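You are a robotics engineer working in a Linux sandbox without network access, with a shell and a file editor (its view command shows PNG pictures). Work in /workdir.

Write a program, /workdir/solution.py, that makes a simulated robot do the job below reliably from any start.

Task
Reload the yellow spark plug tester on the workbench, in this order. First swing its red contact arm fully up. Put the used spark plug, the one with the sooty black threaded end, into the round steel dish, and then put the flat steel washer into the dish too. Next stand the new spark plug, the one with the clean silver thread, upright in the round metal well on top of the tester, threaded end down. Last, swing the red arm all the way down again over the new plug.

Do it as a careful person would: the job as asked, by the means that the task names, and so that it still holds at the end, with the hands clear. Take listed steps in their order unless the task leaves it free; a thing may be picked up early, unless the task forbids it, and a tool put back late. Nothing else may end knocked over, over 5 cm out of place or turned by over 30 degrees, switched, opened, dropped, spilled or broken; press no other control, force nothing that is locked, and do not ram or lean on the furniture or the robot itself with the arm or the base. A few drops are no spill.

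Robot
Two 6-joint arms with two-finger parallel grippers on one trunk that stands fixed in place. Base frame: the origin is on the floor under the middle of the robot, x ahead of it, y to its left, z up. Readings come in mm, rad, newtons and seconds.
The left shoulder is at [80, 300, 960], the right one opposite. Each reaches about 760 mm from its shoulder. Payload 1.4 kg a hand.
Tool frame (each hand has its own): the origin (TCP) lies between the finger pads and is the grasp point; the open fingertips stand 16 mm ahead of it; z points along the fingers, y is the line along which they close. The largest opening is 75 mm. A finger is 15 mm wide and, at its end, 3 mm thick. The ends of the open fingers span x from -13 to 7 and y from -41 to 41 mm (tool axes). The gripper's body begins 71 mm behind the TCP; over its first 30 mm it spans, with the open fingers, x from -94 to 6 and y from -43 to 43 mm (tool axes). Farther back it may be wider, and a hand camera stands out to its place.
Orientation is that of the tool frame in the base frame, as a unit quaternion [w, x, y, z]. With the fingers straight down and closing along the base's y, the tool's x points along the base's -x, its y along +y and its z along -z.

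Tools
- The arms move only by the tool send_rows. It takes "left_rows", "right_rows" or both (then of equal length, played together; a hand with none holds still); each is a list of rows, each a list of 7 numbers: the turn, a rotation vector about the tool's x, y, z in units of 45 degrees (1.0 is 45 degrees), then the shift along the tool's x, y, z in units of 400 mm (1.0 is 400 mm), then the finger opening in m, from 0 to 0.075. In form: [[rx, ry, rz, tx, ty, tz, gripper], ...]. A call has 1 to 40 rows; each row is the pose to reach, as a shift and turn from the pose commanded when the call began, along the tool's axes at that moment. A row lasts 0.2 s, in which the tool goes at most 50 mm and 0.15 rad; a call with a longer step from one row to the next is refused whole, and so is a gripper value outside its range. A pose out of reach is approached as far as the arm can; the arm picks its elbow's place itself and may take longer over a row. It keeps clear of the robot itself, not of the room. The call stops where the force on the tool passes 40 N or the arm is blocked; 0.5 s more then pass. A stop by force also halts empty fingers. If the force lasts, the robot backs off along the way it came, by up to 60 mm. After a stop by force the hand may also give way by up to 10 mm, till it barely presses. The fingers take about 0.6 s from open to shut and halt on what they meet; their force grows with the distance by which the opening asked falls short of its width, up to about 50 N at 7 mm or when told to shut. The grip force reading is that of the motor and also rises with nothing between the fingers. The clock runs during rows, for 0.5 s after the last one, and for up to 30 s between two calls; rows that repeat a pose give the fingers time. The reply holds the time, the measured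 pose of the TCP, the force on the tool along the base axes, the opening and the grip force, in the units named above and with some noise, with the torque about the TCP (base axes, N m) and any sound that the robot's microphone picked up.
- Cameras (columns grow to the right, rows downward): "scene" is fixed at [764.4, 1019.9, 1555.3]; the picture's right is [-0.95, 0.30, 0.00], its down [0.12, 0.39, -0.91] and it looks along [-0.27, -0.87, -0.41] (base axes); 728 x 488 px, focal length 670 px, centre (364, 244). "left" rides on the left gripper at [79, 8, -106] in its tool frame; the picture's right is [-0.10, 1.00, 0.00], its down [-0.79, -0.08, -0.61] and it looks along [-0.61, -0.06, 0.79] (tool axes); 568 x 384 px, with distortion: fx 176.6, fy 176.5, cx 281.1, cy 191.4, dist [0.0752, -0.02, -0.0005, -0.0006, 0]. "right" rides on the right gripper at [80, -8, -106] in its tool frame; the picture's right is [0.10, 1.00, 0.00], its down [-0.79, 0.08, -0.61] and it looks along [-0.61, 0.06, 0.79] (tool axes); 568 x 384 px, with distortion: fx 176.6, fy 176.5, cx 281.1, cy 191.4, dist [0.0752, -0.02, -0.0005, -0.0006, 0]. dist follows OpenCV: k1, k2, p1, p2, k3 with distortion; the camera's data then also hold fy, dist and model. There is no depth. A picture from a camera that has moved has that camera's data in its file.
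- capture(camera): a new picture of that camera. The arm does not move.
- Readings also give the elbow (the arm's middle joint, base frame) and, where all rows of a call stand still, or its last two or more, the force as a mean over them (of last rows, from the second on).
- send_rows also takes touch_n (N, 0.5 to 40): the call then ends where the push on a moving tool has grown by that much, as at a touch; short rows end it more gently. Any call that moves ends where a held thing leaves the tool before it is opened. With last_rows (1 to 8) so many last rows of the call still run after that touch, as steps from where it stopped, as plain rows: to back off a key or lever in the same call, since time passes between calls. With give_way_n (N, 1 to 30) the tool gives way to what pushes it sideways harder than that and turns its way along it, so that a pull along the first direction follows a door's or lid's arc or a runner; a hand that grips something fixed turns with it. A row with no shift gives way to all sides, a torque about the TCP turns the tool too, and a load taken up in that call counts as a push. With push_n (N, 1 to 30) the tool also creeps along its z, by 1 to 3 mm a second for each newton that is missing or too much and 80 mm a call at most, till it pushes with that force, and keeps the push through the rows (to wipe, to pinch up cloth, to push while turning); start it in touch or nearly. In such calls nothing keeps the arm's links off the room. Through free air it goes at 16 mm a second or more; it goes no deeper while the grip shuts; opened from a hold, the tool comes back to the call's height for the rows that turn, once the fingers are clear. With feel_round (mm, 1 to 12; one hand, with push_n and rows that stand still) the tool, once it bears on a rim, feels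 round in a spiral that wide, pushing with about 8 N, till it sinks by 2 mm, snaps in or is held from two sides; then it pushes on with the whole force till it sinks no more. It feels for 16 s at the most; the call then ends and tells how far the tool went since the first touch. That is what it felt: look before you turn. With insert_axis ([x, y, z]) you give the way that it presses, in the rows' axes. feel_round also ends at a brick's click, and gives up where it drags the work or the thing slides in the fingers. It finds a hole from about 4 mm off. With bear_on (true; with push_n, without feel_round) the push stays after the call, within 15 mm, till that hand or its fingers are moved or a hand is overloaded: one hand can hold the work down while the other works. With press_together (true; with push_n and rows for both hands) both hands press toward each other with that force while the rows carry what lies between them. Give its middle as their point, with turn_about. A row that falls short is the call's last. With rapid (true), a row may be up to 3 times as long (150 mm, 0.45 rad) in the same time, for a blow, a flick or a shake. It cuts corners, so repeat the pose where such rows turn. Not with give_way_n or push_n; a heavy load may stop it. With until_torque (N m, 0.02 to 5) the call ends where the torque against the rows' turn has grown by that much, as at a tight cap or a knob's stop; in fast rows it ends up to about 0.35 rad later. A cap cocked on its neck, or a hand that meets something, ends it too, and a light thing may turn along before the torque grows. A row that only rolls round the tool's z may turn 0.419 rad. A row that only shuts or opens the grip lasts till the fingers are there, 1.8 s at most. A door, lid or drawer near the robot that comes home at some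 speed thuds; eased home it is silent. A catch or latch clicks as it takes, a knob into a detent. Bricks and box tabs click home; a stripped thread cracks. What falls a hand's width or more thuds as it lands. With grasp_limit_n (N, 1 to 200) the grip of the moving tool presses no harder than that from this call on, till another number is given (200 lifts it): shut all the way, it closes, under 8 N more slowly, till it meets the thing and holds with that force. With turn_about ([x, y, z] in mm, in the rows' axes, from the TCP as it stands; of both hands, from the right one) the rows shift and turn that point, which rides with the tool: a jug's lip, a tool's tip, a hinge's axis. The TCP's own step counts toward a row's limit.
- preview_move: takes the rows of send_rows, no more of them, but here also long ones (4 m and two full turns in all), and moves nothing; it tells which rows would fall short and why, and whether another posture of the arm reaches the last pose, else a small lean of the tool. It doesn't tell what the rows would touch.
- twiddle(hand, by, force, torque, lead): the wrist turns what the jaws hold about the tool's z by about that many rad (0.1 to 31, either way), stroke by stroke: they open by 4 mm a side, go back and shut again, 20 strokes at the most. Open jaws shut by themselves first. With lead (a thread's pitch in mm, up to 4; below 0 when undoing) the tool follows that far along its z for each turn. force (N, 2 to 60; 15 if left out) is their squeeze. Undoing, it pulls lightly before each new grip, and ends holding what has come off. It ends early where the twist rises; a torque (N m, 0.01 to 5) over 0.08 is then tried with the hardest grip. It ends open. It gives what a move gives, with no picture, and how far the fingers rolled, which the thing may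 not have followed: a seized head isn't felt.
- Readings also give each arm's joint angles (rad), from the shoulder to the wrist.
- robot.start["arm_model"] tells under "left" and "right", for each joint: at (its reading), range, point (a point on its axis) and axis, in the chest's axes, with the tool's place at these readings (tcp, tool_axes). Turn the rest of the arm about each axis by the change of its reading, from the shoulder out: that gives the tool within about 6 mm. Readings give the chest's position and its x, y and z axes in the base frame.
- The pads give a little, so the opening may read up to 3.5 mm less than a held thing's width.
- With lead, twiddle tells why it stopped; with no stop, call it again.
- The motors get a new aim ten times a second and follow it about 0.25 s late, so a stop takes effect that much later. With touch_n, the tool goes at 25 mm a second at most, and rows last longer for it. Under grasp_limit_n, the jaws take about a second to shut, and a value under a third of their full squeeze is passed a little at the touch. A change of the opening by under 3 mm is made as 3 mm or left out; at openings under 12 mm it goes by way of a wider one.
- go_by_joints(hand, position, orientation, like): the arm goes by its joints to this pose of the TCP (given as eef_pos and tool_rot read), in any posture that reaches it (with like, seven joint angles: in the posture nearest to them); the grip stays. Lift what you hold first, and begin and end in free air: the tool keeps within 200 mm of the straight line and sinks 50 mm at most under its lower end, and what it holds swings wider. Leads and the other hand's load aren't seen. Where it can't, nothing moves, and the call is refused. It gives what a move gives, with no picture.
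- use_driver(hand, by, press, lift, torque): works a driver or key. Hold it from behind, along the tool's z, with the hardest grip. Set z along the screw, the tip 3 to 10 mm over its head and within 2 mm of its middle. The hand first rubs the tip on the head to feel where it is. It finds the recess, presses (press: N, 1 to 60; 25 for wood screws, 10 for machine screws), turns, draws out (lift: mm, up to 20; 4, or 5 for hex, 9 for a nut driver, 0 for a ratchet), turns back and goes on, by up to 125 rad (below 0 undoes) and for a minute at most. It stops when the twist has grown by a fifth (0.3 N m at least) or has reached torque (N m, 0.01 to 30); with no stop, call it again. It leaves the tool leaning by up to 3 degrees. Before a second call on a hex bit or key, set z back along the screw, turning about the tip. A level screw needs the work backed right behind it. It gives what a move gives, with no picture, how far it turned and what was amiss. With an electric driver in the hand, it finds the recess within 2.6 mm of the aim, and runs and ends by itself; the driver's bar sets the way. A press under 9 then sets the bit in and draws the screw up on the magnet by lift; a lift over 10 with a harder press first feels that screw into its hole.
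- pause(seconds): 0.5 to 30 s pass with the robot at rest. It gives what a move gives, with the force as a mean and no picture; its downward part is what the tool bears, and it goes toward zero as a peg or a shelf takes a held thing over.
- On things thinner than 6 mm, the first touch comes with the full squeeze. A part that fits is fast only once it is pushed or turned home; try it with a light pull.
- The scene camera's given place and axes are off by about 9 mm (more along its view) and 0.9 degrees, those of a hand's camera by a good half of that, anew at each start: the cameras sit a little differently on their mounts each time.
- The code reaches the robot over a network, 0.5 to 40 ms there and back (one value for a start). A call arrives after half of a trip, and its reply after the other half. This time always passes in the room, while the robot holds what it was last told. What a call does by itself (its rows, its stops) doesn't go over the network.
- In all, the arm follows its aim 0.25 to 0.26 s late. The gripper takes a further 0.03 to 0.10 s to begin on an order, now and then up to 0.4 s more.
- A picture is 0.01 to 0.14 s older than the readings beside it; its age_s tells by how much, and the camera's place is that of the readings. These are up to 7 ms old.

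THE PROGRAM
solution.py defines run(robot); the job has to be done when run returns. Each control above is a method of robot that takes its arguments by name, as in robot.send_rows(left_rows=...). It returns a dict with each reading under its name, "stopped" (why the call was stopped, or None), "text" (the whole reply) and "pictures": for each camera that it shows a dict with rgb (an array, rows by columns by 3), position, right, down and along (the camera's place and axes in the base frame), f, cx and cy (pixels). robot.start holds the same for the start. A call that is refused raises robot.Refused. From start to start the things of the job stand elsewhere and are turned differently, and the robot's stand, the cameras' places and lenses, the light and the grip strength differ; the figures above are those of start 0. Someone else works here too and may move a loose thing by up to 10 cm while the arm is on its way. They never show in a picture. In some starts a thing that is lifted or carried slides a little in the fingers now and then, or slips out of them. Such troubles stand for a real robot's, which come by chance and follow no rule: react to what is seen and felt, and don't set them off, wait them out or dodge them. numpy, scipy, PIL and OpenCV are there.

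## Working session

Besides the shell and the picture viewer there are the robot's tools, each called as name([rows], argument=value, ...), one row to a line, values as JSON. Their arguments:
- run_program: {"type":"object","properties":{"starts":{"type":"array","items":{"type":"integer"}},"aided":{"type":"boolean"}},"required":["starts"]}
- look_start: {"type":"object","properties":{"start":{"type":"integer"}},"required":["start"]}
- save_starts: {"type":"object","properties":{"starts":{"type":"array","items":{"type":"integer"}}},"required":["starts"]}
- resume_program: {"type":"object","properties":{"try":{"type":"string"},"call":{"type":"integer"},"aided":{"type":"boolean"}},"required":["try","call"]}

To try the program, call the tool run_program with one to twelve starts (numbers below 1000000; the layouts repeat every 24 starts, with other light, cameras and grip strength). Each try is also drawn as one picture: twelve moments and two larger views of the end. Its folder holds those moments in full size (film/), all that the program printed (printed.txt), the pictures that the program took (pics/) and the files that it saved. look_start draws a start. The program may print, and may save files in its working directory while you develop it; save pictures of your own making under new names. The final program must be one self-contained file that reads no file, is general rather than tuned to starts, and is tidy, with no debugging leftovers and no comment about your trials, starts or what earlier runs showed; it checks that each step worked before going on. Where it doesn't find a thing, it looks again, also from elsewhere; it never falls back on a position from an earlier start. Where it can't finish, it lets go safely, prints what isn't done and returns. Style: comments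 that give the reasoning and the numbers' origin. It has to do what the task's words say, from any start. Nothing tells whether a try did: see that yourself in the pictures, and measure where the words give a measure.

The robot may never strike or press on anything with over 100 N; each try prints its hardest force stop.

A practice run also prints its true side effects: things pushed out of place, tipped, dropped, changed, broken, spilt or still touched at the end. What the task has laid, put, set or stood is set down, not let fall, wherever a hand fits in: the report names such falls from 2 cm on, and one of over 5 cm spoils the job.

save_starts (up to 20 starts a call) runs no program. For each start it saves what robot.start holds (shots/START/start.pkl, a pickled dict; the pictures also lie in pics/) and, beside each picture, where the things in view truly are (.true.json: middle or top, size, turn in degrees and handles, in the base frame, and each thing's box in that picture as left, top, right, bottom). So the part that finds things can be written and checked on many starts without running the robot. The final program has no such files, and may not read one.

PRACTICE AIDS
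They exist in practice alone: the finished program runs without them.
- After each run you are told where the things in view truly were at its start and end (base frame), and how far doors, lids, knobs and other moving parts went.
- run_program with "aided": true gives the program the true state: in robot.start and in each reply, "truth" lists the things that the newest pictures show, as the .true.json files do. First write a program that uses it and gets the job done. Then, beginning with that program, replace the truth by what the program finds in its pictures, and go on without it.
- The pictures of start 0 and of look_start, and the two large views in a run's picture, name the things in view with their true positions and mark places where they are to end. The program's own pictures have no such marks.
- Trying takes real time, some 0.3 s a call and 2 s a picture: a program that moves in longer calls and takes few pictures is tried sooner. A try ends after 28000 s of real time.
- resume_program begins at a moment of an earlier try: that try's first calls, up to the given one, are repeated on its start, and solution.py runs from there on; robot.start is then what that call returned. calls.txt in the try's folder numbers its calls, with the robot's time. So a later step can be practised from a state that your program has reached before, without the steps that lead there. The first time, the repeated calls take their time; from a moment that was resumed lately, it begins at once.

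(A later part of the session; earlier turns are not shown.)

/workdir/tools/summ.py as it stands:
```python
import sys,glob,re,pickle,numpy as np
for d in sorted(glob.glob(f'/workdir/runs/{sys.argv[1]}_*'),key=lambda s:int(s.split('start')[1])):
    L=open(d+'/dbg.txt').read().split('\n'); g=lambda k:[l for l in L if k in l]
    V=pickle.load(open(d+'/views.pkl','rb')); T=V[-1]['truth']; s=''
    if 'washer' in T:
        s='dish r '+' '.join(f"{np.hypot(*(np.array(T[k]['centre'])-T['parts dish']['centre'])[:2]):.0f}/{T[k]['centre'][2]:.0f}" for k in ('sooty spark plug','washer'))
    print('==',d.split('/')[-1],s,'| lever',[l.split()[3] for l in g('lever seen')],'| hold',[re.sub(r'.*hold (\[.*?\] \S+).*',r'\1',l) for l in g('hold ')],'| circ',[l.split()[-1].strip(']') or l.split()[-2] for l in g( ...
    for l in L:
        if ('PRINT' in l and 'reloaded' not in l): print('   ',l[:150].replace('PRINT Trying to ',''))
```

```bash
cd /workdir && wc -l src/* && python3 tools/summ.py 019 && cat src/p6_bench.py
```

```text
   132 src/p1_base.py
   238 src/p2_view.py
   251 src/p3_arm.py
   125 src/p4_things.py
   307 src/p5_loose.py
   308 src/p6_bench.py
   535 src/p7_job.py
  1896 total
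== 019_start0 dish r 23/924 315/901 | lever ['113.93'] | hold [] | circ [] | press  | lev ['3.00']
    [44] put the used plug into the dish: the used plug slipped out of the fingers.
    [79] put the washer into the dish: the washer isn't where it was.
    [87] put the washer into the dish: the washer isn't where it was.
    [95] put the washer into the dish: the washer isn't where it was.
    [103] put the washer into the dish: the washer isn't where it was.
    [107] put the washer into the dish: the washer isn't where it was.
    [115] put the washer into the dish: the washer isn't where it was.
    [116] PRINT Not done: put the washer into the dish, stand the new plug in the well, swing the red arm down.
== 019_start7 dish r 30/924 37/915 | lever ['111.58'] | hold ['[ -4.6 -31.1 8.1] 0.37'] | circ [] | press  | lev ['1.40']
    [112] stand the new plug in the well: the new plug slipped out of the fingers.
    [131] stand the new plug in the well: the left hand can't get there with the new plug.
    [134] stand the new plug in the well: the left hand can't get there with the new plug.
    [135] stand the new plug in the well: the left hand can't get there with the new plug.
    [136] stand the new plug in the well: the left hand can't get there with the new plug.
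    [137] stand the new plug in the well: the left hand can't get there with the new plug.
    [138] get the hands clear: the left hand can't get there with the new plug.
    [139] get the hands clear: the left hand can't get there with the new plug.
    [140] get the hands clear: the left hand can't get there with the new plug.
    [141] get the hands clear: the left hand can't get there with the new plug.
    [142] get the hands clear: the left hand can't get there with the new plug.
    [143] get the hands clear: the left hand can't get there with the new plug.
    [143] PRINT Not done: stand the new plug in the well, swing the red arm down, get the hands clear.
== 019_start10 dish r 303/970 155/901 | lever [] | hold [] | circ [] | press  | lev []
    [20] swing the red arm up: the red arm is out of reach.
    [20] swing the red arm up: the red arm is out of reach.
    [20] swing the red arm up: the red arm is out of reach.
    [20] swing the red arm up: the red arm is out of reach.
    [20] swing the red arm up: the red arm is out of reach.
    [20] swing the red arm up: the red arm is out of reach.
    [20] PRINT Not done: swing the red arm up, put the used plug into the dish, put the washer into the dish, stand the new plug in the well, swing the re
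== 019_start11 dish r 30/924 36/915 | lever ['111.02', '-2.58'] | hold ['[-2.1 -1.1 0. ] 0.44', '[ 0.1 -0.4 0.4] 0.43'] | circ ['5.2', '4.', '4.'] | press 2.50:4.2/98 5:3.9/98 8:2.9/97 11:-1.4/94 | lev ['10.00']
== 019_start12 dish r 229/970 101/901 | lever ['115.93'] | hold [] | circ [] | press  | lev []
    [32] put the used plug into the dish: no hand can get at the used plug.
    [32] put the used plug into the dish: no hand can get at the used plug.
    [32] put the used plug into the dish: no hand can get at the used plug.
    [32] put the used plug into the dish: no hand can get at the used plug.
    [32] put the used plug into the dish: no hand can get at the used plug.
    [32] put the used plug into the dish: no hand can get at the used plug.
    [33] PRINT Not done: put the used plug into the dish, put the washer into the dish, stand the new plug in the well, swing the red arm down.
== 019_start13 dish r 27/924 34/915 | lever ['111.34', '-2.47'] | hold ['[-0.6 -0.2 0. ] 0.44', '[1.1 0. 1.1] 0.42'] | circ ['4.7', '3.5', '3.5'] | press 2.50:3.7/98 5:2.3/96 8:-0.1/94 | lev ['10.00']
    [66] put the washer into the dish: the washer isn't properly in the fingers.
    [70] put the washer into the dish: the washer isn't where it was.
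    [82] put the washer into the dish: the fingers didn't come down beside the washer.
    [93] put the washer into the dish: the fingers didn't come down beside the washer.
    [109] put the washer into the dish: the washer slipped out of the fingers.
== 019_start14 dish r 282/970 267/901 | lever [] | hold [] | circ [] | press  | lev []
    [20] swing the red arm up: the red arm is out of reach.
    [20] swing the red arm up: the red arm is out of reach.
    [20] swing the red arm up: the red arm is out of reach.
    [20] swing the red arm up: the red arm is out of reach.
    [20] swing the red arm up: the red arm is out of reach.
    [20] swing the red arm up: the red arm is out of reach.
    [20] PRINT Not done: swing the red arm up, put the used plug into the dish, put the washer into the dish, stand the new plug in the well, swing the re
== 019_start15 dish r 31/924 34/915 | lever ['110.04', '-1.64'] | hold ['[ 1.2 -0.4 0.8] 0.41', '[-0.7 1.3 0. ] 0.41'] | circ ['7.6', '3.5', '3.5'] | press 2.50:3.7/97 5:3.2/97 8:3.1/97 11:1.3/97 14:0.5/96 17:-2.9/94 | lev ['10.00']
# ---- Seeing the bench and moving over it -------------------------------------------------------
MAP_MIDDLE, MAP_HALF, MAP_STEP = np.array([620, 0]), np.array([260, 560]), 5
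# Poses of the left hand (x, y, z; azimuth, tilt, roll in degrees), mirrored for the right one.
# From the survey's, the wrist sees the middle of the bench at well different joint angles.
SURVEY = [(420, 220, 1110, -20, 30, 0), (480, 160, 1030, -20, 22, -25),
          (500, 180, 1070, -35, 35, 40), (470, 270, 1090, -10, 28, 0)]
PARKED = (320, 330, 1060, 0, 20, 0)


def mirrored(arm, pose):
    x, y, z, azimuth, tilt, roll = np.array(pose) * [1, arm.side, 1, arm.side, 1, arm.side]
    return np.array([x, y, z], float), tool_axes(azimuth * DEG, tilt * DEG, roll * DEG)


class Bench:
    """What is known of the workplace, how to find out more, and moves that keep clear of it."""

    def __init__(self, robot):
        self.robot = robot
        self.arms = Arm(robot, "left"), Arm(robot, "right")
        self.tester = None
        self.dish, self.washer = Dish("dish"), Washer("washer")
        self.used_plug, self.new_plug = Plug("used plug", True), Plug("new plug", False)
        self.used_plug.twin, self.new_plug.twin = self.new_plug, self.used_plug
        self.things = self.dish, self.new_plug, self.used_plug, self.washer
        self.bare_room = self.clutter_room = None       # maps, in mm from their borders
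        self.random = np.random.default_rng(0)

    def other(self, arm):
        return self.arms[arm is self.arms[0]]

    def nearer_arm(self, point):
        return self.arms[int(point[1] < 0)]

    def arms_along_tester(self):
        """The arm towards the well's end of the tester, and the other."""
        return sorted(self.arms, key=lambda arm: -self.tester.local(arm.foot)[0])

    # -- Looking
    def look(self, arm, touched=False):
        """Take a picture, calibrate the arm with it and give it without the hands' parts."""
        picture = self.robot.capture(camera=arm.name)["pictures"][arm.name]
        whole = View(picture, None, None)

        def without_hands():
            whole.place, whole.axes = arm.camera_pose(arm.links, arm.errors)
            return whole.without([hand.pose[0] + body @ hand.pose[1].T for hand in self.arms
                                  for body in hand_shadows(hand.opening)])

        arm.wood = without_hands().wood_colour(arm.wood)
        whole.develop(arm.wood)
        if not arm.held and arm.opening > 25 and sum(at is None for at, _ in arm.sightings) < 5:
            self.sight(arm, whole, None, lambda eye: finger_outline(arm.opening))
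        view = without_hands().without(self.bodies_of(self.things))
        if touched or not self.tester:
            self.locate_tester(arm, view)
        if self.tester and self.sight(arm, view, arm.links, self.tester.outline) is False:
            self.locate_tester(arm, view)
        return without_hands()

    def locate_tester(self, arm, view):
        """Find the tester for the first time, or with a calibrated arm after it may have slid."""
        old = self.tester
        if old and sum(at is not None for at, _ in arm.sightings) < 3:
            return
        new = find_tester(view, arm.camera_spread(arm.links)[1], old)
        corners = box_corners(0, CASE)
        dbg('find_tester', new and new.place, new and new.yaw / DEG, new and old and norm(new.world(corners) - old.world(corners)).max())  # DBG
        if new and (not old or norm(new.world(corners) - old.world(corners)).max() > 2):
            new.lever = old.lever if old else LEVER_DOWN
            self.tester = new

    @staticmethod
    def sight(arm, view, joints, outline_from):
        """Fit a known outline in a picture and learn from it. Tells whether it fitted, or None
        if too little of it should be in sight to say."""
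        pose, spread = arm.camera_spread(joints)
        outline = outline_from(pose[0])
        expected = view.shows(view.project(outline.points, *pose)).sum()
        if expected < 40:
            return None
        at_outline = np.c_[EYE, np.cross(EYE, outline.points.mean(0) - pose[0]).T]
        doubt = np.sqrt(np.linalg.eigvalsh(at_outline @ spread @ at_outline.T)[-1])
        guess = pose
        if doubt > 2.5:
            rolls = [0] if doubt < 8 else [-0.07, 0, 0.07]
            guess = search_camera(view, outline, *pose, min(3 * doubt, 60), rolls)
        fit, count, share = fit_camera(view, outline_from, guess, pose, spread, view.shows)
        change = pose_change(*fit[:2], *pose)
        if joints is not None: dbg('  sight', arm.name, 'n', int(count), share, 'chi', change @ np.linalg.solve(spread, change), at_outline @ change)  # DBG
        if count > 25 and share > 0.4 and change @ np.linalg.solve(spread, change) < 40:
            arm.learn(joints, fit)
            return True
        return False if expected > 75 else None

    @staticmethod
    def bodies_of(things):
        return [thing.rims(thing.place, thing.axis) for thing in things if thing.known]

    def best_in(self, view, thing, near=None):
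        """The best match for a thing in a picture, on any level where it may lie: score, middle
        and axis. With near, only the surroundings of that point are searched."""
        case, *fittings = self.tester.bodies()
        view = view.without(fittings + self.bodies_of(set(self.things[1:]) - {thing}))
        levels = [(BENCH, [case] + self.bodies_of({self.dish} - {thing}),
                   lambda grid: ~self.tester.covers(grid))]
        if thing is not self.dish:
            levels.append((CASE_TOP, [], self.tester.covers))
        area = (MAP_MIDDLE, MAP_HALF - 60) if near is None else (near, (40, 40))
        found = [(0.0, None, None)]
        for height, in_front, allowed in levels:
            grid = level_grid(*area, thing.grid_step, height + thing.height)
            # From afar and at a flat angle, too much looks alike.
            close = (norm(grid - view.place) < 480) & (unit(view.place - grid)[..., 2] > 0.35)
            found += thing.candidates(view.without(in_front), grid, allowed(grid) & close)
        dish = self.dish
        if (thing is not dish and dish.known and norm(view.place - dish.place) < 280
                and (near is None or dish.covers(near))):
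            score, *pose = dish.best_inside(view.without([case]), thing)
            dbg('  in dish?', thing.name, score)  # DBG
            found.append((score * thing.least_match / thing.least_match_in_dish, *pose))
        return max(found, key=lambda match: match[0])

    def is_in_dish(self, thing):
        return (thing.known and self.dish.place is not None and self.dish.covers(thing.place, -15)
                and DISH_FLOOR < thing.place[2] < self.dish.place[2])

    def spot(self, thing, views):
        """Look for a thing in these pictures, first where it was, and take over what is found."""
        for near in ([thing.place, None] if thing.known else [None]):
            score, place, axis = max((self.best_in(view, thing, near) for view in views),
                                     key=lambda match: match[0])
            dbg('  spot', thing.name, score, place, 'off', LOG.off(self, thing, place))  # DBG
            if score > thing.least_match:
                for inside in filter(self.is_in_dish, self.things[1:] * (thing is self.dish)):
                    inside.place = inside.place + place - thing.place
                thing.place, thing.axis, thing.known = place, axis, True
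                return True
        return False

    def watch(self, arm, points, direction, touched=False):
        """Look at these points from as near as is safe and from about this direction."""
        mount = arm.camera_pose(None, arm.errors)
        own = View(self.robot.start["pictures"][arm.name], *mount).without(hand_shadows(OPEN))
        target = points.mean(0)
        # A random search that narrows down: azimuth, tilt and roll of the tool, the way from
        # the target to the camera and the logarithm of its length.
        best = np.r_[np.arctan2(*(target - arm.foot)[1::-1]), 0.65, 0, unit(direction), np.log(240)]
        for spread in (1, 0.5, 0.25):
            trials = np.r_[[best], self.random.normal(
                best, spread * np.array([0.6, 0.4, 0.6, 0.3, 0.3, 0.3, 0.25]), (2500, 7))]
            axes, ways = tool_axes(*trials[:, :3].T), unit(trials[:, 3:6])
            distances = np.maximum(np.exp(trials[:, 6]), 140)
            places = target + times(distances, ways) - axes @ mount[0]
            unseen = (~own.shows(own.project((points - places[:, None]) @ axes))).sum(1)
            off_centre = 1 + (apply(axes, mount[1][:, 2]) * ways).sum(1)
            costs = (distances / 60 + 15 * (1 - ways @ unit(direction)) + 1.5 * unseen
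                     + 4 * off_centre + 0.3 * trials[:, 2] ** 2)
            usable = joint_room(arm.joints_for(places, axes)) > 0.06
            usable[usable] = self.clearance(arm, places[usable], axes[usable], OPEN) > 35
            if not usable.any():
                raise Failed(f"the {arm.name} hand finds no place to look from")
            index = np.where(usable, costs, np.inf).argmin()
            best = trials[index]
        dbg('watch', arm.name, 'd', distances[index], 'way', ways[index], 'unseen', unseen[index])  # DBG
        self.travel(arm, places[index], axes[index], OPEN)
        return self.look(arm, touched)

    def find(self, thing):
        """Search for a thing: round its last place from several sides, then all over the bench."""
        thing.known = False
        looks = [] if thing.place is None else [(thing.place, side) for side in (0, 1, -1)]
        looks += [(self.tester.place + [x, y, 0], 0) for x in (-50, 70)
                  for y in (0, -150, 150, -320, 320)]
        for place, side in looks:
            arm = self.nearer_arm(place + 100 * side * EYE[1])
            target = np.r_[place[:2], CASE_TOP if self.tester.covers(place) else BENCH]
            try:
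                self.park(self.other(arm))
                if self.spot(thing, [self.watch(arm, ball(target, 50), [-0.6, 0.6 * side, 1])]):
                    return
            except Failed as trouble:
                print(f"While looking for the {thing.name}: {trouble}.")
        raise Failed(f"the {thing.name} isn't to be seen")

    def survey(self):
        """Calibrate both arms on the tester and find everything once."""
        for arm in self.arms:       # the hands start in front of the bench, lower than its top
            place, axes = arm.pose
            arm.go_straight(np.r_[place[:2] - [20, 0], BENCH + 110], tool_axes(0, 8 * DEG), 30)
        views = []
        for arm in self.arms:
            for pose, opening in zip(SURVEY, (30, OPEN, 30, 50)):
                self.travel(arm, *mirrored(arm, pose), opening)
                views.append(self.look(arm))
            self.park(arm)
        if self.tester is None:
            raise Failed("the tester isn't to be seen")
        angles = [angle for angle in map(self.tester.lever_in, views) if angle is not None]
        self.tester.lever = np.median(angles or [LEVER_DOWN])
        dbg('lever', np.array(angles) / DEG)  # DBG
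        for thing in self.things:
            self.spot(thing, views)
        self.map_bench(views)

    def map_bench(self, views):
        """Map the bare wood. What lies beyond it and is neither tester nor dish is clutter."""
        grid = level_grid(MAP_MIDDLE, MAP_HALF, MAP_STEP, BENCH)
        seen, bare = np.zeros((2,) + grid.shape[:2], np.uint8)
        for view in views:
            pixels = view.project(grid)
            shown = view.without(self.tester.bodies() + self.bodies_of([self.dish])).shows(pixels)
            seen |= shown
            bare |= (shown & (np.abs(sample(view.grey, pixels)) < 0.085)
                     & (sample(view.light, pixels) > -0.7))
        # Closing wipes out small things and marks, opening the fringes of the tester and dish.
        bare = cv2.morphologyEx(bare, cv2.MORPH_OPEN, np.ones((3, 3)))
        bare = cv2.morphologyEx(bare, cv2.MORPH_CLOSE, np.ones((9, 9)))
        bare[:int(np.median(bare.argmax(0)))] = 0   # the edge is straight; a drawer is wood too
        clutter = cv2.morphologyEx(seen & (1 - bare) & np.maximum.accumulate(bare),
                                   cv2.MORPH_OPEN, np.ones((7, 7)))
        self.bare_room, self.clutter_room = (
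            np.minimum(cv2.distanceTransform(area, cv2.DIST_L2, 5), 100) * MAP_STEP
            for area in (bare, 1 - clutter))
        cv2.imwrite('map.png', np.dstack([bare, seen, clutter])[::-1, ::-1] * 200)  # DBG

    @staticmethod
    def on_map(values, points):
        cells = np.round((points[..., :2] - MAP_MIDDLE + MAP_HALF) / MAP_STEP).astype(int)
        cells = np.clip(cells, 0, np.array(values.shape) - 1)
        return values[cells[..., 0], cells[..., 1]]

    # -- Keeping clear
    def distance(self, points, ignored):
        """Distance from all that is known, but for the ignored things, arms or "lever"."""
        distances = [points[..., 2] - BENCH]
        distances += [thing.distance(points) for thing in self.things
                      if thing.known and thing not in ignored]
        if self.tester:
            distances += [self.tester.case_distance(points), self.tester.fittings_distance(points)]
            if "lever" not in ignored:
                distances.append(self.tester.lever_distance(points))
        if self.clutter_room is not None:   # its height is unknown, and its parts may overhang
            distances.append(self.on_map(self.clutter_room, points) - 15)
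        for arm in self.arms:
            if arm not in ignored:
                place, axes = arm.pose
                ends = place + np.array([[0, 0, 0], [-44, 0, -90], [-60, 0, -190], [85, 0, -114]]
                                        ) @ axes.T
                distances += [rod_distance(points, ends[1], ends[i]) - radius
                              for i, radius in ((0, arm.opening / 2 + 10), (2, 62), (3, 22))]
        return np.min(distances, 0)

    def clearance(self, arm, places, axes, opening, ignored=()):
        """Least room round the hand and what it holds, at each of these poses."""
        spheres = hand_spheres(opening)
        spheres[:, 3] += 0.04 * (15 - spheres[:, 2])    # the wrist may give by two degrees
        if arm.held and arm.held not in ignored:
            spheres = np.r_[spheres, np.pad(arm.held.rims(*arm.hold)[::3], ((0, 0), (0, 1)))]
        points = places[..., None, :] + spheres[:, :3] @ flip(axes)
        return (self.distance(points, (arm, arm.held, *ignored)) - spheres[:, 3]).min(-1)

    def travel(self, arm, place, axes, opening=None):
        """Go to a pose through free air, straight in joint angles or else by two corners."""
        start, goal = arm.aim, arm.joints_for(place, axes)
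        if joint_room(goal) < -0.02:
            raise Failed(f"a pose is out of the {arm.name} arm's reach")
        widest = max(arm.opening, opening or 0)

        def rate(corners):
            shares = np.linspace(0, 1, 12)[:, None]
            joints = corners[:, :-1, None] + shares * np.diff(corners, axis=1)[:, :, None]
            places, turns = arm.pose_at(joints.reshape(len(corners), -1, 6))
            room = self.clearance(arm, places, turns, widest)
            costs = (np.maximum(25 - room, 0) ** 2).mean(1) + norm(np.diff(places, axis=1)).sum(1) / 8
            if arm.held:    # should it slip, it is to land on the bench, not in front of it
                costs += places[:, [0, -1], 0].min(1) - places[..., 0].min(1)
            return costs, room.min(1) - np.minimum(room[:, [0, -1]].min(1), 20)

        corners = np.linspace(start, goal, 4)[None]
        costs, spare = rate(corners)
        if spare[0] < -1:
            shares = self.random.uniform([0, 0.5], [0.5, 1], (400, 2))
            places, turns = arm.pose_at(start + times(shares, goal - start))
            detour = self.random.uniform([-110, -90, 0], [30, 90, 110], (400, 2, 3))
            nod = turn(times(self.random.uniform(-0.5, 0.1, (400, 1)), EYE[1]))
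            between = arm.joints_for(places + detour * self.random.uniform(0.2, 1, (400, 1, 1)),
                                     nod @ turns)
            between = between[joint_room(between).min(1) > 0][:150]
            corners = np.repeat(corners, len(between) + 1, axis=0)
            corners[1:, 1:3] = between
            costs, spare = rate(corners)
        best = (costs - 20 * spare).argmin()
        dbg('travel', arm.name, place, 'ways', len(corners), 'spare', spare[best])  # DBG
        if spare[best] < -12:
            raise Failed(f"the {arm.name} hand finds no free way")
        path = []
        for a, b in zip(corners[best], corners[best][1:]):
            count = rows_for(pose_change(*forward(b), *forward(a)), 18 if arm.held else 28, 0.1)
            path += list(np.linspace(a, b, count + 1)[1:])
        arm.follow(path[:-1] + list(goal + times([0.45, 0.15, 0], path[-2] - goal)), opening)

    def park(self, arm):
        place, axes = mirrored(arm, PARKED)
        if norm(arm.pose[0] - place) > 30:
            self.travel(arm, place, axes)
```

```bash
cd /workdir && cat src/p7_job.py
```

```text
# ---- The job -----------------------------------------------------------------------------------
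HOVER = 55.0        # how far above its work a hand stops to look
KNOB_OPENING = 38.0
KNOB_GRIP = np.array([-3.0, 0.0, 4.0])      # where the knob's middle is held, in the tool frame


def way_up(axes):
    """The steepest way that keeps a thing midway between the fingers, and so in sight."""
    return unit(UP - times(axes[..., 2, 1], axes[..., 1]))


def ways_round(thing, axes):
    """A thing is round, so a grip on it may be turned about its axis. Gives the grip's frames
    in the room, shaped (axis, way, 3, 3), and what each way costs."""
    if abs(axes[0, 2]) < 0.5:
        # Beyond 45 degrees the upper finger would hardly reach past a lying plug's axis.
        leans = np.arange(-45, 46, 7.5) * DEG
        level = tool_axes(np.arctan2(axes[:, 1], axes[:, 0]) + np.pi, 0.0)
        return level[:, None] @ turn(times(leans, EYE[0])), (leans / (25 * DEG)) ** 2
    azimuths = np.arange(-75, 76, 7.5) * DEG
    frames = tool_axes(azimuths, np.pi / 2 if isinstance(thing, Plug) else 0.0)
    return np.broadcast_to(frames, (len(axes),) + frames.shape), 0.3 * azimuths ** 2


class Job(Bench):
    def __init__(self, robot):
        super().__init__(robot)
        self.spoilt = []    # tool poses at which something went wrong, to be shunned thereafter

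    # -- Choosing grips
    def work_poses(self, arm, thing, grip, middles, axes):
        """For each resting pose of a thing, the best tool pose for this grip, and its cost."""
        frames, costs = ways_round(thing, axes)
        turns = frames @ grip.T
        seat = arm.hold[0] if arm.held else thing.seat(grip, turns[0])
        places = middles[:, None] - apply(turns, seat)
        # With open fingers, the hand has to be higher if it leans sideways.
        opening = thing.width + 16 if arm.held else thing.opening
        floor = np.where(np.abs(axes[:, 2]) < 0.5, middles[:, 2] - thing.height, 0)[:, None]
        opened = places + times(np.maximum(floor + tip_depth(turns, opening) - places[..., 2], 0), UP)
        room = np.minimum(joint_room(arm.joints_for(places, turns)),
                          joint_room(arm.joints_for(opened + HOVER * way_up(turns), turns)))
        usable = room > 0.04
        costs = np.where(usable, costs + (np.maximum(0.14 - room, 0) / 0.05) ** 2, np.inf)
        if usable.any():
            # Lifted off what it stands on, the hand must be free and should have room to spare.
            low, high = (self.clearance(arm, opened[usable] + lift * UP, turns[usable], opening,
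                                        (thing, self.other(arm))) for lift in (4, 12))
            costs[usable] += np.where(low > 2.5, (np.maximum(11 - high, 0) / 2.5) ** 2, np.inf)
        for place, turned in self.spoilt:
            costs += 6 * np.exp(-(norm(places - place) / 25) ** 2
                                - ((turns - turned) ** 2).sum((-2, -1)) / 0.2)
        best = np.arange(len(middles)), costs.argmin(1)
        return costs[best], places[best], turns[best]

    def best_pose(self, arm, thing, grip, middles, axes, extra=0.0):
        costs, places, turns = self.work_poses(arm, thing, grip, np.atleast_2d(middles),
                                               np.atleast_2d(axes))
        best = (costs + extra).argmin()
        if np.isinf(costs[best]):
            raise Failed(f"the {arm.name} hand can't get there with the {thing.name}")
        dbg('pose', arm.name, 'cost', costs[best], places[best], 'z', turns[best][:, 2] * 10, 'lean', np.arcsin(turns[best][2, 1]) / DEG, 'room', joint_room(arm.joints_for(places[best], turns[best])))  # DBG
        return places[best], turns[best]

    def resting_poses(self, thing, points, yaw_step):
        """A thing lying on each of these points, a plug in all directions: middles, axes and
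        the points of its rims."""
        axes = thing.lying_axes(yaw_step)
        rims = np.array([thing.rims(0, axis) for axis in axes])
        at, turned = combinations(range(len(points)), range(len(axes)))
        middles = points[at] + thing.height * UP
        return middles, axes[turned], middles[:, None] + rims[turned]

    def places_in_dish(self, thing):
        """Resting poses on the dish's floor, clear of what lies there, and their costs. They
        are in its near half, as the machines at the back of the bench may overhang the other."""
        points = level_grid(self.dish.place - [24, 0, 0], (12, 36), 12, DISH_FLOOR).reshape(-1, 3)
        middles, axes, rims = self.resting_poses(thing, points, 30)
        room = DISH_FLOOR_RADIUS - norm((rims - self.dish.place)[..., :2]).max(1)
        if thing is self.washer:
            room = np.minimum(room, self.used_plug.distance(rims).min(1) - 4)
            extra = 0
        else:   # to one side, which leaves the other free for the washer
            aside = (rims - self.dish.place)[..., 1]
            extra = np.minimum(aside.max(1), -aside.min(1)) / 6
        costs = extra + (np.maximum(12 - room, 0) / 6) ** 2 + (middles - self.dish.place)[:, 0] / 24
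        return middles[room > 3], axes[room > 3], costs[room > 3]

    def places_in_well(self, thing):
        return self.tester.world(WELL + PLUG_HALF * UP)[None], -UP[None], np.zeros(1)

    def places_on_bench(self, thing):
        """Resting poses on bare wood, well away from the bench's edge and from everything."""
        points = level_grid((540, 0), (60, 280), 20, BENCH)[:, ::3].reshape(-1, 3)
        room = np.min([self.on_map(self.bare_room, points) - 10] + [
            other.distance(points) for other in self.things if other.known and other is not thing], 0)
        costs = (np.maximum(70 - room, 0) / 20) ** 2 + norm(points - thing.place) / 150
        chosen = [i for i in np.argsort(costs) if room[i] > 40][:14]
        middles, axes, _ = self.resting_poses(thing, points[chosen], 22.5)
        return middles, axes, np.repeat(costs[chosen], len(middles) // max(len(chosen), 1))

    def plan(self, thing, goal):
        """Arm and grip with which to take a thing. Where no grip suits both its place and the
        goal, also a resting pose on the bench from which another grip leads on. None if no
        hand can take it where it lies."""
        *stops, stop_costs = self.places_on_bench(thing)
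        *ends, end_costs = goal
        choices, first, between, last = [], [], [], []
        for arm in self.arms:
            for grip, cost in thing.grips:
                costs = self.work_poses(arm, thing, grip, np.r_[[thing.place], stops[0]],
                                        np.r_[[thing.axis], stops[1]])[0]
                choices.append((arm, grip))
                first.append(cost + costs[0])
                between.append(costs[1:])
                last.append(cost + (self.work_poses(arm, thing, grip, *ends)[0] + end_costs).min())
        first, between, last = np.array(first), np.array(between).T, np.array(last)
        if first.min() == np.inf:
            return None
        direct = first + last
        # Laying it down and taking it again is one more chance of a mishap, which costs extra.
        relayed = (first + between).min(1) + (between + last).min(1) + stop_costs + 6
        dbg('plan', thing.name, 'first', first.min(), 'last', last.min(), 'direct', direct.min(), 'relayed', relayed.min(initial=np.inf))  # DBG
        if direct.min() <= relayed.min(initial=1e3):
            return *choices[direct.argmin()], None
        if relayed.min(initial=np.inf) == np.inf:
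            raise Failed(f"no hand can bring the {thing.name} there")
        stop = relayed.argmin()
        dbg('stop', stops[0][stop], stops[1][stop])  # DBG
        return *choices[(first + between[stop]).argmin()], (stops[0][stop], stops[1][stop])

    # -- Taking and laying down
    def floor_under(self, point):
        if self.dish.known and self.dish.covers(point):
            return DISH_FLOOR
        return CASE_TOP if self.tester.covers(point) else BENCH

    @staticmethod
    def standing_on(floor, place, axes, opening):
        """The tool's place over or under the given one at which its lower tip is on the floor."""
        return place * [1, 1, 0] + times(floor + tip_depth(axes, opening), UP)

    @staticmethod
    def press_down(arm, height, pushes):
        """Let the hand bear on what is expected at this height. The force readings are too
        coarse to tell that it does; instead, a growing push no longer lowers the soft arm.
        Gives how much too high the hand stays, and the push."""
        for push in pushes:
            before = arm.pose[0][2] - height
            arm.follow(arm.aim, push=push)
            above = arm.pose[0][2] - height
            dbg('  down', push, before, above, (arm.pose[0] - arm.pose_at(arm.aim)[0])[:2])  # DBG
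            if above < -3 or (above < 2 and before - above < 0.7 and push > pushes[0]):
                break
        return above, push

    def touch_down(self, arm, place, axes):
        """Come to a pose in which the hand or its load bears on something below."""
        arm.go_straight(place + 20 * way_up(axes), axes, 8)
        for height in (12, 9, 7):       # each move makes up for the miss of the one before
            arm.go_straight(place + height * way_up(axes), axes, 4)
            if norm((arm.pose[0] - arm.pose_at(arm.aim)[0])[:2]) < 2:
                break
        arm.go_straight(place, axes, 3, push=0)
        return self.press_down(arm, place[2], (0.7, 1.4, 2.2, 3.0))

    @staticmethod
    def check_hold(arm, thing):
        """The opening reads some mm less than what is held, most so at the fingertips."""
        if not -6 < arm.opening - thing.width < 3:
            raise Failed(f"the {thing.name} isn't properly in the fingers")

    def has_moved(self, thing, view):
        """How far a thing's ends are from where they were taken to be, or None if unseen."""
        place, axis = thing.place, thing.axis
        if not self.spot(thing, [view]) and not thing.is_still_in(view):
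            return None
        return norm(thing.place - place) + 20 * norm(thing.axis - axis)

    def take(self, arm, thing, grip):
        """Take a lying thing and lift it. It is looked at from above and again from between the
        open fingers, as someone may shift it in the meantime."""
        def pose():
            place, axes = self.best_pose(arm, thing, grip, thing.place, thing.axis)
            return self.standing_on(floor, place, axes, thing.opening), axes

        floor = self.floor_under(thing.place)
        dbg('take', thing.name, arm.name, 'grip', np.arcsin(grip[0, 2]) / DEG, grip[1, 1])  # DBG
        place, axes = pose()
        self.travel(arm, place + HOVER * way_up(axes), axes, thing.opening)
        moved = self.has_moved(thing, self.look(arm))
        if moved is None or moved > 8:
            thing.known = moved is not None
            raise Failed(f"the {thing.name} isn't where it was")
        place = self.standing_on(floor, thing.place - axes @ thing.seat(grip, axes), axes,
                                 thing.opening)
        above, push = self.touch_down(arm, place, axes)
        self.spoilt.append((place, axes))       # till the thing is safely lifted
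        if (self.has_moved(thing, self.look(arm)) or 0) > 5 or above > 3.5:
            raise Failed(f"the fingers didn't come down beside the {thing.name}")
        # A leaning hand sinks as it closes, so that its lower tip stays on the floor.
        openings = np.arange(thing.opening, thing.width + 2, -4)
        arm.trace(self.standing_on(floor, place, axes, openings - 4), axes, openings=openings,
                  push=push, grasp_limit_n=thing.squeeze)
        dbg('  closing', arm.pose[0] - self.standing_on(floor, place, axes, thing.width), turn_vector(arm.pose[1].T @ axes) / DEG)  # DBG
        arm.set_opening(0, push)
        self.check_hold(arm, thing)
        place, axes = arm.pose
        arm.held, arm.grip = thing, grip
        arm.hold = thing.seat(grip, axes), grip[:, 2 if thing is self.washer else 0]
        dbg('closed', arm.opening, 'seat', arm.hold[0], 'seen', (thing.place - place) @ axes, 'tip', place[2] - tip_depth(axes, thing.width) - floor)  # DBG
        arm.go_straight(place + 30 * way_up(axes), axes, 5)
        self.check_hold(arm, thing)
        self.spoilt.pop()

    def lay_down(self, arm, place, axes):
        """Lower the held thing from above this pose till it or a fingertip bears, and let go."""
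        thing = arm.held
        floor = self.floor_under(place + axes @ arm.hold[0])
        # Fingers that reach below the thing's underside land first.
        floor = max(floor, place[2] - tip_depth(axes, thing.width))
        above, _ = self.touch_down(arm, self.standing_on(floor, place, axes, thing.width), axes)
        if above > 14:
            self.spoilt.append((place, axes))
            raise Failed(f"something is in the way of the {thing.name}")
        # Without the push, the fingers don't drag the dish along as they part.
        openings = thing.width + np.array([-8, -8, 0, 4, 8, 12, 16])
        arm.held = None
        arm.trace(self.standing_on(floor + above, place, axes, np.maximum(openings, thing.width)),
                  axes, openings=openings, push=0)
        place = self.standing_on(floor, place, axes, openings[-1])
        arm.go_straight(place + HOVER * way_up(axes), axes, 6)
        thing.place = np.r_[thing.place[:2], self.floor_under(thing.place) + thing.height]
        thing.axis = UP if thing is self.washer else unit(thing.axis * [1, 1, 0])

    def lay_on_bench(self, arm, *resting):
        place, axes = self.best_pose(arm, arm.held, arm.grip, *resting)
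        self.travel(arm, place + 30 * way_up(axes), axes)
        self.lay_down(arm, place, axes)

    def drag(self, thing, touch, shift):
        """Drag a thing with shut fingertips that bear on this point, if a hand has the room."""
        touches = touch + np.linspace(0, shift, 5)
        touches = np.r_[touches, touches[[0, -1]] + 30 * UP][:, None]
        options = []
        for arm in self.arms:
            aside = np.arctan2(*(touch - arm.foot)[1::-1])
            axes = tool_axes(*self.random.uniform([aside - 1, 0, -2], [aside + 1, 1.1, 2], (1500, 3)).T)
            places = self.standing_on(touches[..., 2], touches - axes @ SHUT_TIPS, axes, 0)
            room = self.clearance(arm, places + 10 * UP, axes, 0, (thing, self.other(arm))).min(0)
            usable = (joint_room(arm.joints_for(places, axes)).min(0) > 0.05) & (room > 5)
            merits = np.where(usable, np.minimum(room, 9) / 20 - axes[:, 2, 2], -np.inf)
            options.append((merits.max(), arm, places[0, merits.argmax()], axes[merits.argmax()]))
        merit, arm, place, axes = max(options, key=lambda option: option[0])
        if np.isinf(merit):
            return False
        dbg('drag', thing.name, arm.name, shift, 'z', axes[:, 2] * 10, 'y', axes[:, 1] * 10)  # DBG
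        self.park(self.other(arm))
        self.travel(arm, place + 30 * UP, axes, 0)
        self.look(arm)
        self.touch_down(arm, place, axes)
        arm.go_straight(place + shift, axes, 3, push=2.5)
        arm.go_straight(place + shift + 30 * UP, axes, 6)
        thing.place = thing.place + shift
        self.find(thing)
        return True

    def drag_free(self, thing):
        """Drag a thing that is too far off or hemmed in to where it can be taken."""
        drags = [(touch, length * way) for way, touch in thing.drags() for length in (30, 55, 80)]
        shifts = np.array([shift for _, shift in drags])
        ends, axes = thing.place + shifts, np.broadcast_to(thing.axis, shifts.shape)
        costs = norm(shifts) / 40 + np.min([cost + self.work_poses(arm, thing, grip, ends, axes)[0]
                                            for arm in self.arms for grip, cost in thing.grips], 0)
        rims = thing.rims(thing.place + 3 * UP, thing.axis)
        room = self.distance(rims + np.linspace(0, shifts, 20)[:, :, None], (thing, *self.arms)).min(-1)
        stays_up = (self.tester.covers(ends, -20) if self.tester.covers(thing.place)
                    else self.on_map(self.bare_room, ends) > 25)
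        usable = np.isfinite(costs) & stays_up & (room.min(0) > np.minimum(room[0], 2) - 1)
        if not any(usable[i] and self.drag(thing, *drags[i]) for i in np.argsort(costs)):
            raise Failed(f"no hand can get at the {thing.name}")

    def fetch(self, thing, places):
        """Get a thing into a hand in such a way that it can be put on one of the places."""
        for _ in range(4):
            if not thing.known:
                self.find(thing)
            plan = self.plan(thing, places(thing))
            if plan is None:
                self.drag_free(thing)
                continue
            arm, grip, stop = plan
            self.park(self.other(arm))
            self.take(arm, thing, grip)
            if stop is None:
                return arm
            self.lay_on_bench(arm, *stop)
            arm.set_opening(thing.opening + 10)
            if not self.spot(thing, [self.look(arm)]):
                self.find(thing)
        raise Failed(f"the {thing.name} doesn't come to lie as it should")

    def put_in_dish(self, thing):
        for sought in (self.dish, thing):
            if not sought.known:
                self.find(sought)
        if self.is_in_dish(thing):
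            return
        arm = self.fetch(thing, self.places_in_dish)
        for _ in range(4):      # till the dish is seen to stand where the hand expects it
            place, axes = self.best_pose(arm, thing, arm.grip, *self.places_in_dish(thing))
            self.travel(arm, place + HOVER * way_up(axes), axes)
            before = self.dish.place
            moved = self.has_moved(self.dish, self.look(arm))
            self.dish.known = moved is not None
            if not self.dish.known or moved < 9:
                break
        if not self.dish.known or moved >= 9:
            raise Failed("the dish isn't where it was")
        self.lay_down(arm, place + self.dish.place - before, axes)
        arm.set_opening(OPEN - 15)
        # It was let go on the floor of the dish. Unless it is seen there, that counts only if
        # the dish hasn't moved meanwhile.
        view = self.look(arm)
        moved = self.has_moved(self.dish, view)
        self.dish.known = moved is not None
        thing.known = self.dish.known and (self.spot(thing, [view]) or moved < 12)
        if not self.is_in_dish(thing):
            raise Failed(f"the {thing.name} isn't seen in the dish")

    # -- The well
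    def measure_hold(self, arm, views):
        """Correct the held plug's pose in the fingers, in which it may have slid. The pads keep
        it in their middle plane, which leaves two shifts and a turn."""
        place, axes = arm.pose

        def held(trials):
            return (arm.hold[0] + trials * [1, 0, 1],
                    turn(times(trials[..., 1], EYE[1])) @ arm.hold[1])

        def match(trials):      # in doubt, it hasn't slid
            middles, ways = held(trials)
            return (np.mean([patch.match(place + middles @ axes.T, ways @ axes.T, by_colour=False)
                             for patch in patches], 0) - 0.004 * norm(trials * [1, 30, 1]))

        patches = [Patch(view.without(self.tester.bodies()[2:3]), arm.held.place) for view in views]
        trials = np.array(combinations(np.arange(-10, 11, 2.5), np.arange(-6, 7) * 0.08,
                                       np.arange(-8, 9, 2))).T
        best, score = climb(match, trials[match(trials).argmax()], [1.5, 0.05, 1.5])
        dbg('hold', best * [1, 1 / DEG, 1], score, 'off', LOG.off(self, arm.held, place + axes @ held(best)[0]), 'tilt', np.arccos(-(axes @ held(best)[1])[2]) / DEG)  # DBG
        if score > 0.25:
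            arm.hold, arm.grip = held(best), turn(best[1] * EYE[1]) @ arm.grip

    def insert(self, arm):
        """Put the held plug into the well while the other hand watches from the side."""
        def pose():
            return self.best_pose(arm, plug, arm.grip, *self.places_in_well(plug))

        plug, helper = arm.held, self.other(arm)
        place, axes = pose()
        self.travel(arm, place + (WELL_DEPTH + 22) * UP, axes)
        side = axes[:, 1] * np.sign(axes[:, 1] @ (helper.foot - place))
        self.watch(helper, ball(plug.place - 20 * UP, 45), side + 0.5 * UP)
        for _ in range(3):
            for gap in (20, 8):
                self.measure_hold(arm, [self.look(arm), self.look(helper)])
                place, axes = pose()
                arm.go_straight(place + (WELL_DEPTH + gap - 10) * UP, axes, 4)
            arm.go_straight(place, axes, 2.5, push=0)
            # Each of its shoulders may catch on the rim, and drops in as the hand circles.
            angles = np.arange(1, 25) * 30 * DEG
            circling = times(np.minimum(np.minimum(angles, angles[-1] - angles) / 2, 1),
                             heading(angles))
            for radius, enough in ((2.5, 2), (4, 5), (5.5, 9)):
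                dbg('circle', radius, arm.pose[0] - place)  # DBG
                if arm.pose[0][2] - place[2] > enough:
                    arm.trace(place + radius * circling, axes, push=1.5)
            if arm.pose[0][2] - place[2] < 9:
                break
            arm.go_straight(place + (WELL_DEPTH + 20) * UP, axes, 4)
        else:
            raise Failed("the new plug doesn't go into the well")
        # Its seat is tight for the last 4 mm. The readings also sink by 0.3 mm per N of push.
        for push in (2.5, 5, 8, 11, 14, 17, 20):
            arm.follow(arm.aim, push=push)
            self.look(helper); dbg('press', push, arm.pose[0][2] - place[2] + 0.3 * push, 'true', LOG.truth.get('new spark plug', {}).get('centre', [0])[-1])  # DBG
            if arm.pose[0][2] + 0.3 * push < place[2] and push > 6:
                break
        arm.held = None
        arm.follow([arm.aim] * 9, [0, 0, 0, 0, 13, 17, 22, 30, 40], push=0)
        arm.go_straight(place - 45 * axes[:, 2], axes, 6)
        self.park(arm)

    def is_in_well(self, plug):
        """If the plug was last known to hang thread down over the tester, look whether it now
        stands in the well; from the well's end of the case, it has paint behind it."""
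        if plug.axis[2] > -0.8 or not self.tester.covers(plug.place):
            return False
        plug.place, plug.known = self.places_in_well(plug)[0][0], True      # to keep clear of it
        arm = self.arms_along_tester()[0]
        self.park(self.other(arm))
        for direction in ([1, 0, 1.1], [1, -0.5, 1.3], [1, 0.3, 1.1]):
            view = self.watch(arm, ball(plug.place, 35), self.tester.axes @ direction)
            if self.tester.has_plug_in(view):
                dbg('in well', LOG.off(self, plug, plug.place))  # DBG
                return True
        plug.known = False
        return False

    def stand_in_well(self):
        if not self.is_in_well(self.new_plug):
            self.insert(self.fetch(self.new_plug, self.places_in_well))
            if not self.is_in_well(self.new_plug):
                raise Failed("the new plug isn't seen in the well")

    # -- The lever
    def knob_poses(self, arm, angles):
        """Tool poses that hold the knob at these angles, and the least room of the joints. The
        pads close along the hinge, so the knob can turn between them."""
        azimuth = self.tester.yaw + np.pi / 2
        down, up = combinations(np.arange(50, 81, 5) * DEG, np.arange(60, 96, 5) * DEG)
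        axes = tool_axes(azimuth, down[:, None] + np.outer(up - down, angles / LEVER_UP))
        places = self.tester.on_lever(angles) - axes @ KNOB_GRIP
        room = np.minimum(joint_room(arm.joints_for(places, axes)),
                          joint_room(arm.joints_for(places - 45 * axes[..., 2], axes))).min(1)
        best = (np.minimum(room, 0.09) - 0.03 * np.abs(up - down) - 0.06 * np.abs(down - 1.1)).argmax()
        dbg('knob', arm.name, down[best] / DEG, up[best] / DEG, room[best])  # DBG
        return places[best], axes[best], room[best]

    def swing_lever(self, goal):
        # The swing eases in and out. It ends a degree short, since the arm is stiff along its
        # reach and would shove the light tester if it went past the upper stop.
        tester = self.tester
        shares = (1 - np.cos(np.linspace(0, np.pi, 38))) / 2
        angles = tester.lever + shares * (goal - DEG - tester.lever)
        arm, (places, axes, room) = max(((arm, self.knob_poses(arm, angles)) for arm in self.arms),
                                        key=lambda choice: choice[1][2])
        if room < 0:
            raise Failed("the red arm is out of reach")
        self.park(self.other(arm))
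        self.travel(arm, places[0] - 45 * axes[0, :, 2], axes[0], KNOB_OPENING)
        self.look(arm)
        if self.tester is not tester:
            raise Failed("the tester isn't where it was")
        for short in (15, 0):
            arm.go_straight(places[0] - short * axes[0, :, 2], axes[0], 6)
        arm.set_opening(0, grasp_limit_n=10)
        arm.set_opening(0)
        dbg('knob grip', arm.opening, arm.pose[0] - places[0])  # DBG
        if not 2 * KNOB_RADIUS - 4.5 < arm.opening < 2 * KNOB_RADIUS + 3:
            raise Failed("the fingers missed the red arm's knob")
        arm.trace(places, axes, push=0)
        if goal == LEVER_DOWN:      # against the catch and the pads' friction on the knob
            harder = 2 if tester.lever < 25 * DEG else 1        # it was pressed in vain before
            self.press_down(arm, places[-1, 2] - 2, harder * np.array([1.5, 3, 5, 7.5, 10]))
        dbg('swung', arm.opening, arm.pose[0] - places[-1])  # DBG
        arm.follow([arm.aim] * 4, [0, 0, 0, KNOB_OPENING], push=0)
        arm.go_straight(places[-1] - 45 * axes[-1, :, 2], axes[-1], 8)
        self.tester.lever = goal
        self.park(arm)
        if abs(self.measure_lever() - goal) > 7 * DEG:
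            raise Failed("the red arm isn't at its stop")

    def measure_lever(self):
        """Look at the lever, and at the tester too, as that may have slid under the hand."""
        directions = [[0.8, -0.7, 0.7], [-0.8, -0.7, 0.7], [1, 0, 0.6], [-1, -0.2, 1]]
        for arm, direction in zip(2 * self.arms_along_tester(), directions):
            tester = self.tester
            points = np.r_[tester.bodies()[0], tester.on_lever(tester.lever, np.arange(0, 91, 15))]
            self.park(self.other(arm))
            view = self.watch(arm, points, tester.axes @ direction, touched=True)
            angle = self.tester.lever_in(view)
            dbg('lever seen', angle and angle / DEG, LOG.truth.get('tester contact arm', {}).get('now'))  # DBG
            if angle is not None:
                self.tester.lever = np.clip(angle, LEVER_DOWN, LEVER_UP)
                return self.tester.lever
        raise Failed("the red arm isn't to be seen")

    # -- Mishaps
    def back_off(self, arm):
        """Leave close quarters by the way that has the most room."""
        place, axes = arm.pose
        if self.clearance(arm, place, axes, arm.opening) > 20:
            return
        ways = unit([UP, UP - axes[:, 2], -axes[:, 2], UP - EYE[0]])
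        places = place + np.arange(10, 51, 10)[:, None, None] * ways
        room = self.clearance(arm, places, axes, arm.opening).clip(None, 20).sum(0)
        reachable = joint_room(arm.joints_for(places, axes)).min(0) > -0.03
        arm.trace(places[:, np.where(reachable, room, -np.inf).argmax()], axes)

    def recover(self):
        """Free both hands after a mishap; what one still holds is laid on the bench."""
        for arm in self.arms:
            if arm.held:
                arm.set_opening(0)
            if not arm.held and arm.asked_opening < 25:
                arm.set_opening(arm.opening + 22)
            self.back_off(arm)
        for arm in self.arms:
            if arm.held:
                self.park(self.other(arm))
                self.lay_on_bench(arm, *self.places_on_bench(arm.held))

    def finish(self):
        self.recover()
        for arm in self.arms:
            self.park(arm)

    def manages(self, name, step, tries=6):
        """Do a step, anew after each mishap; tells whether it came to its end."""
        for done_before in range(tries):
            try:
                if done_before:
                    self.recover()
                step()
                return True
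            except Failed as trouble:
                print(f"Trying to {name}: {trouble}.")
        return False


def run(robot):
    job = Job(robot)
    steps = [("look the bench over", job.survey),
             ("swing the red arm up", lambda: job.swing_lever(LEVER_UP)),
             ("put the used plug into the dish", lambda: job.put_in_dish(job.used_plug)),
             ("put the washer into the dish", lambda: job.put_in_dish(job.washer)),
             ("stand the new plug in the well", job.stand_in_well),
             ("swing the red arm down", lambda: job.swing_lever(LEVER_DOWN))]
    while steps and job.manages(*steps[0]):
        steps.pop(0)
    left_over = [name for name, _ in steps]
    if not job.manages("get the hands clear", job.finish):
        left_over.append("get the hands clear")
    print("Not done: " + ", ".join(left_over) + "." if left_over else "The tester is reloaded.")
```

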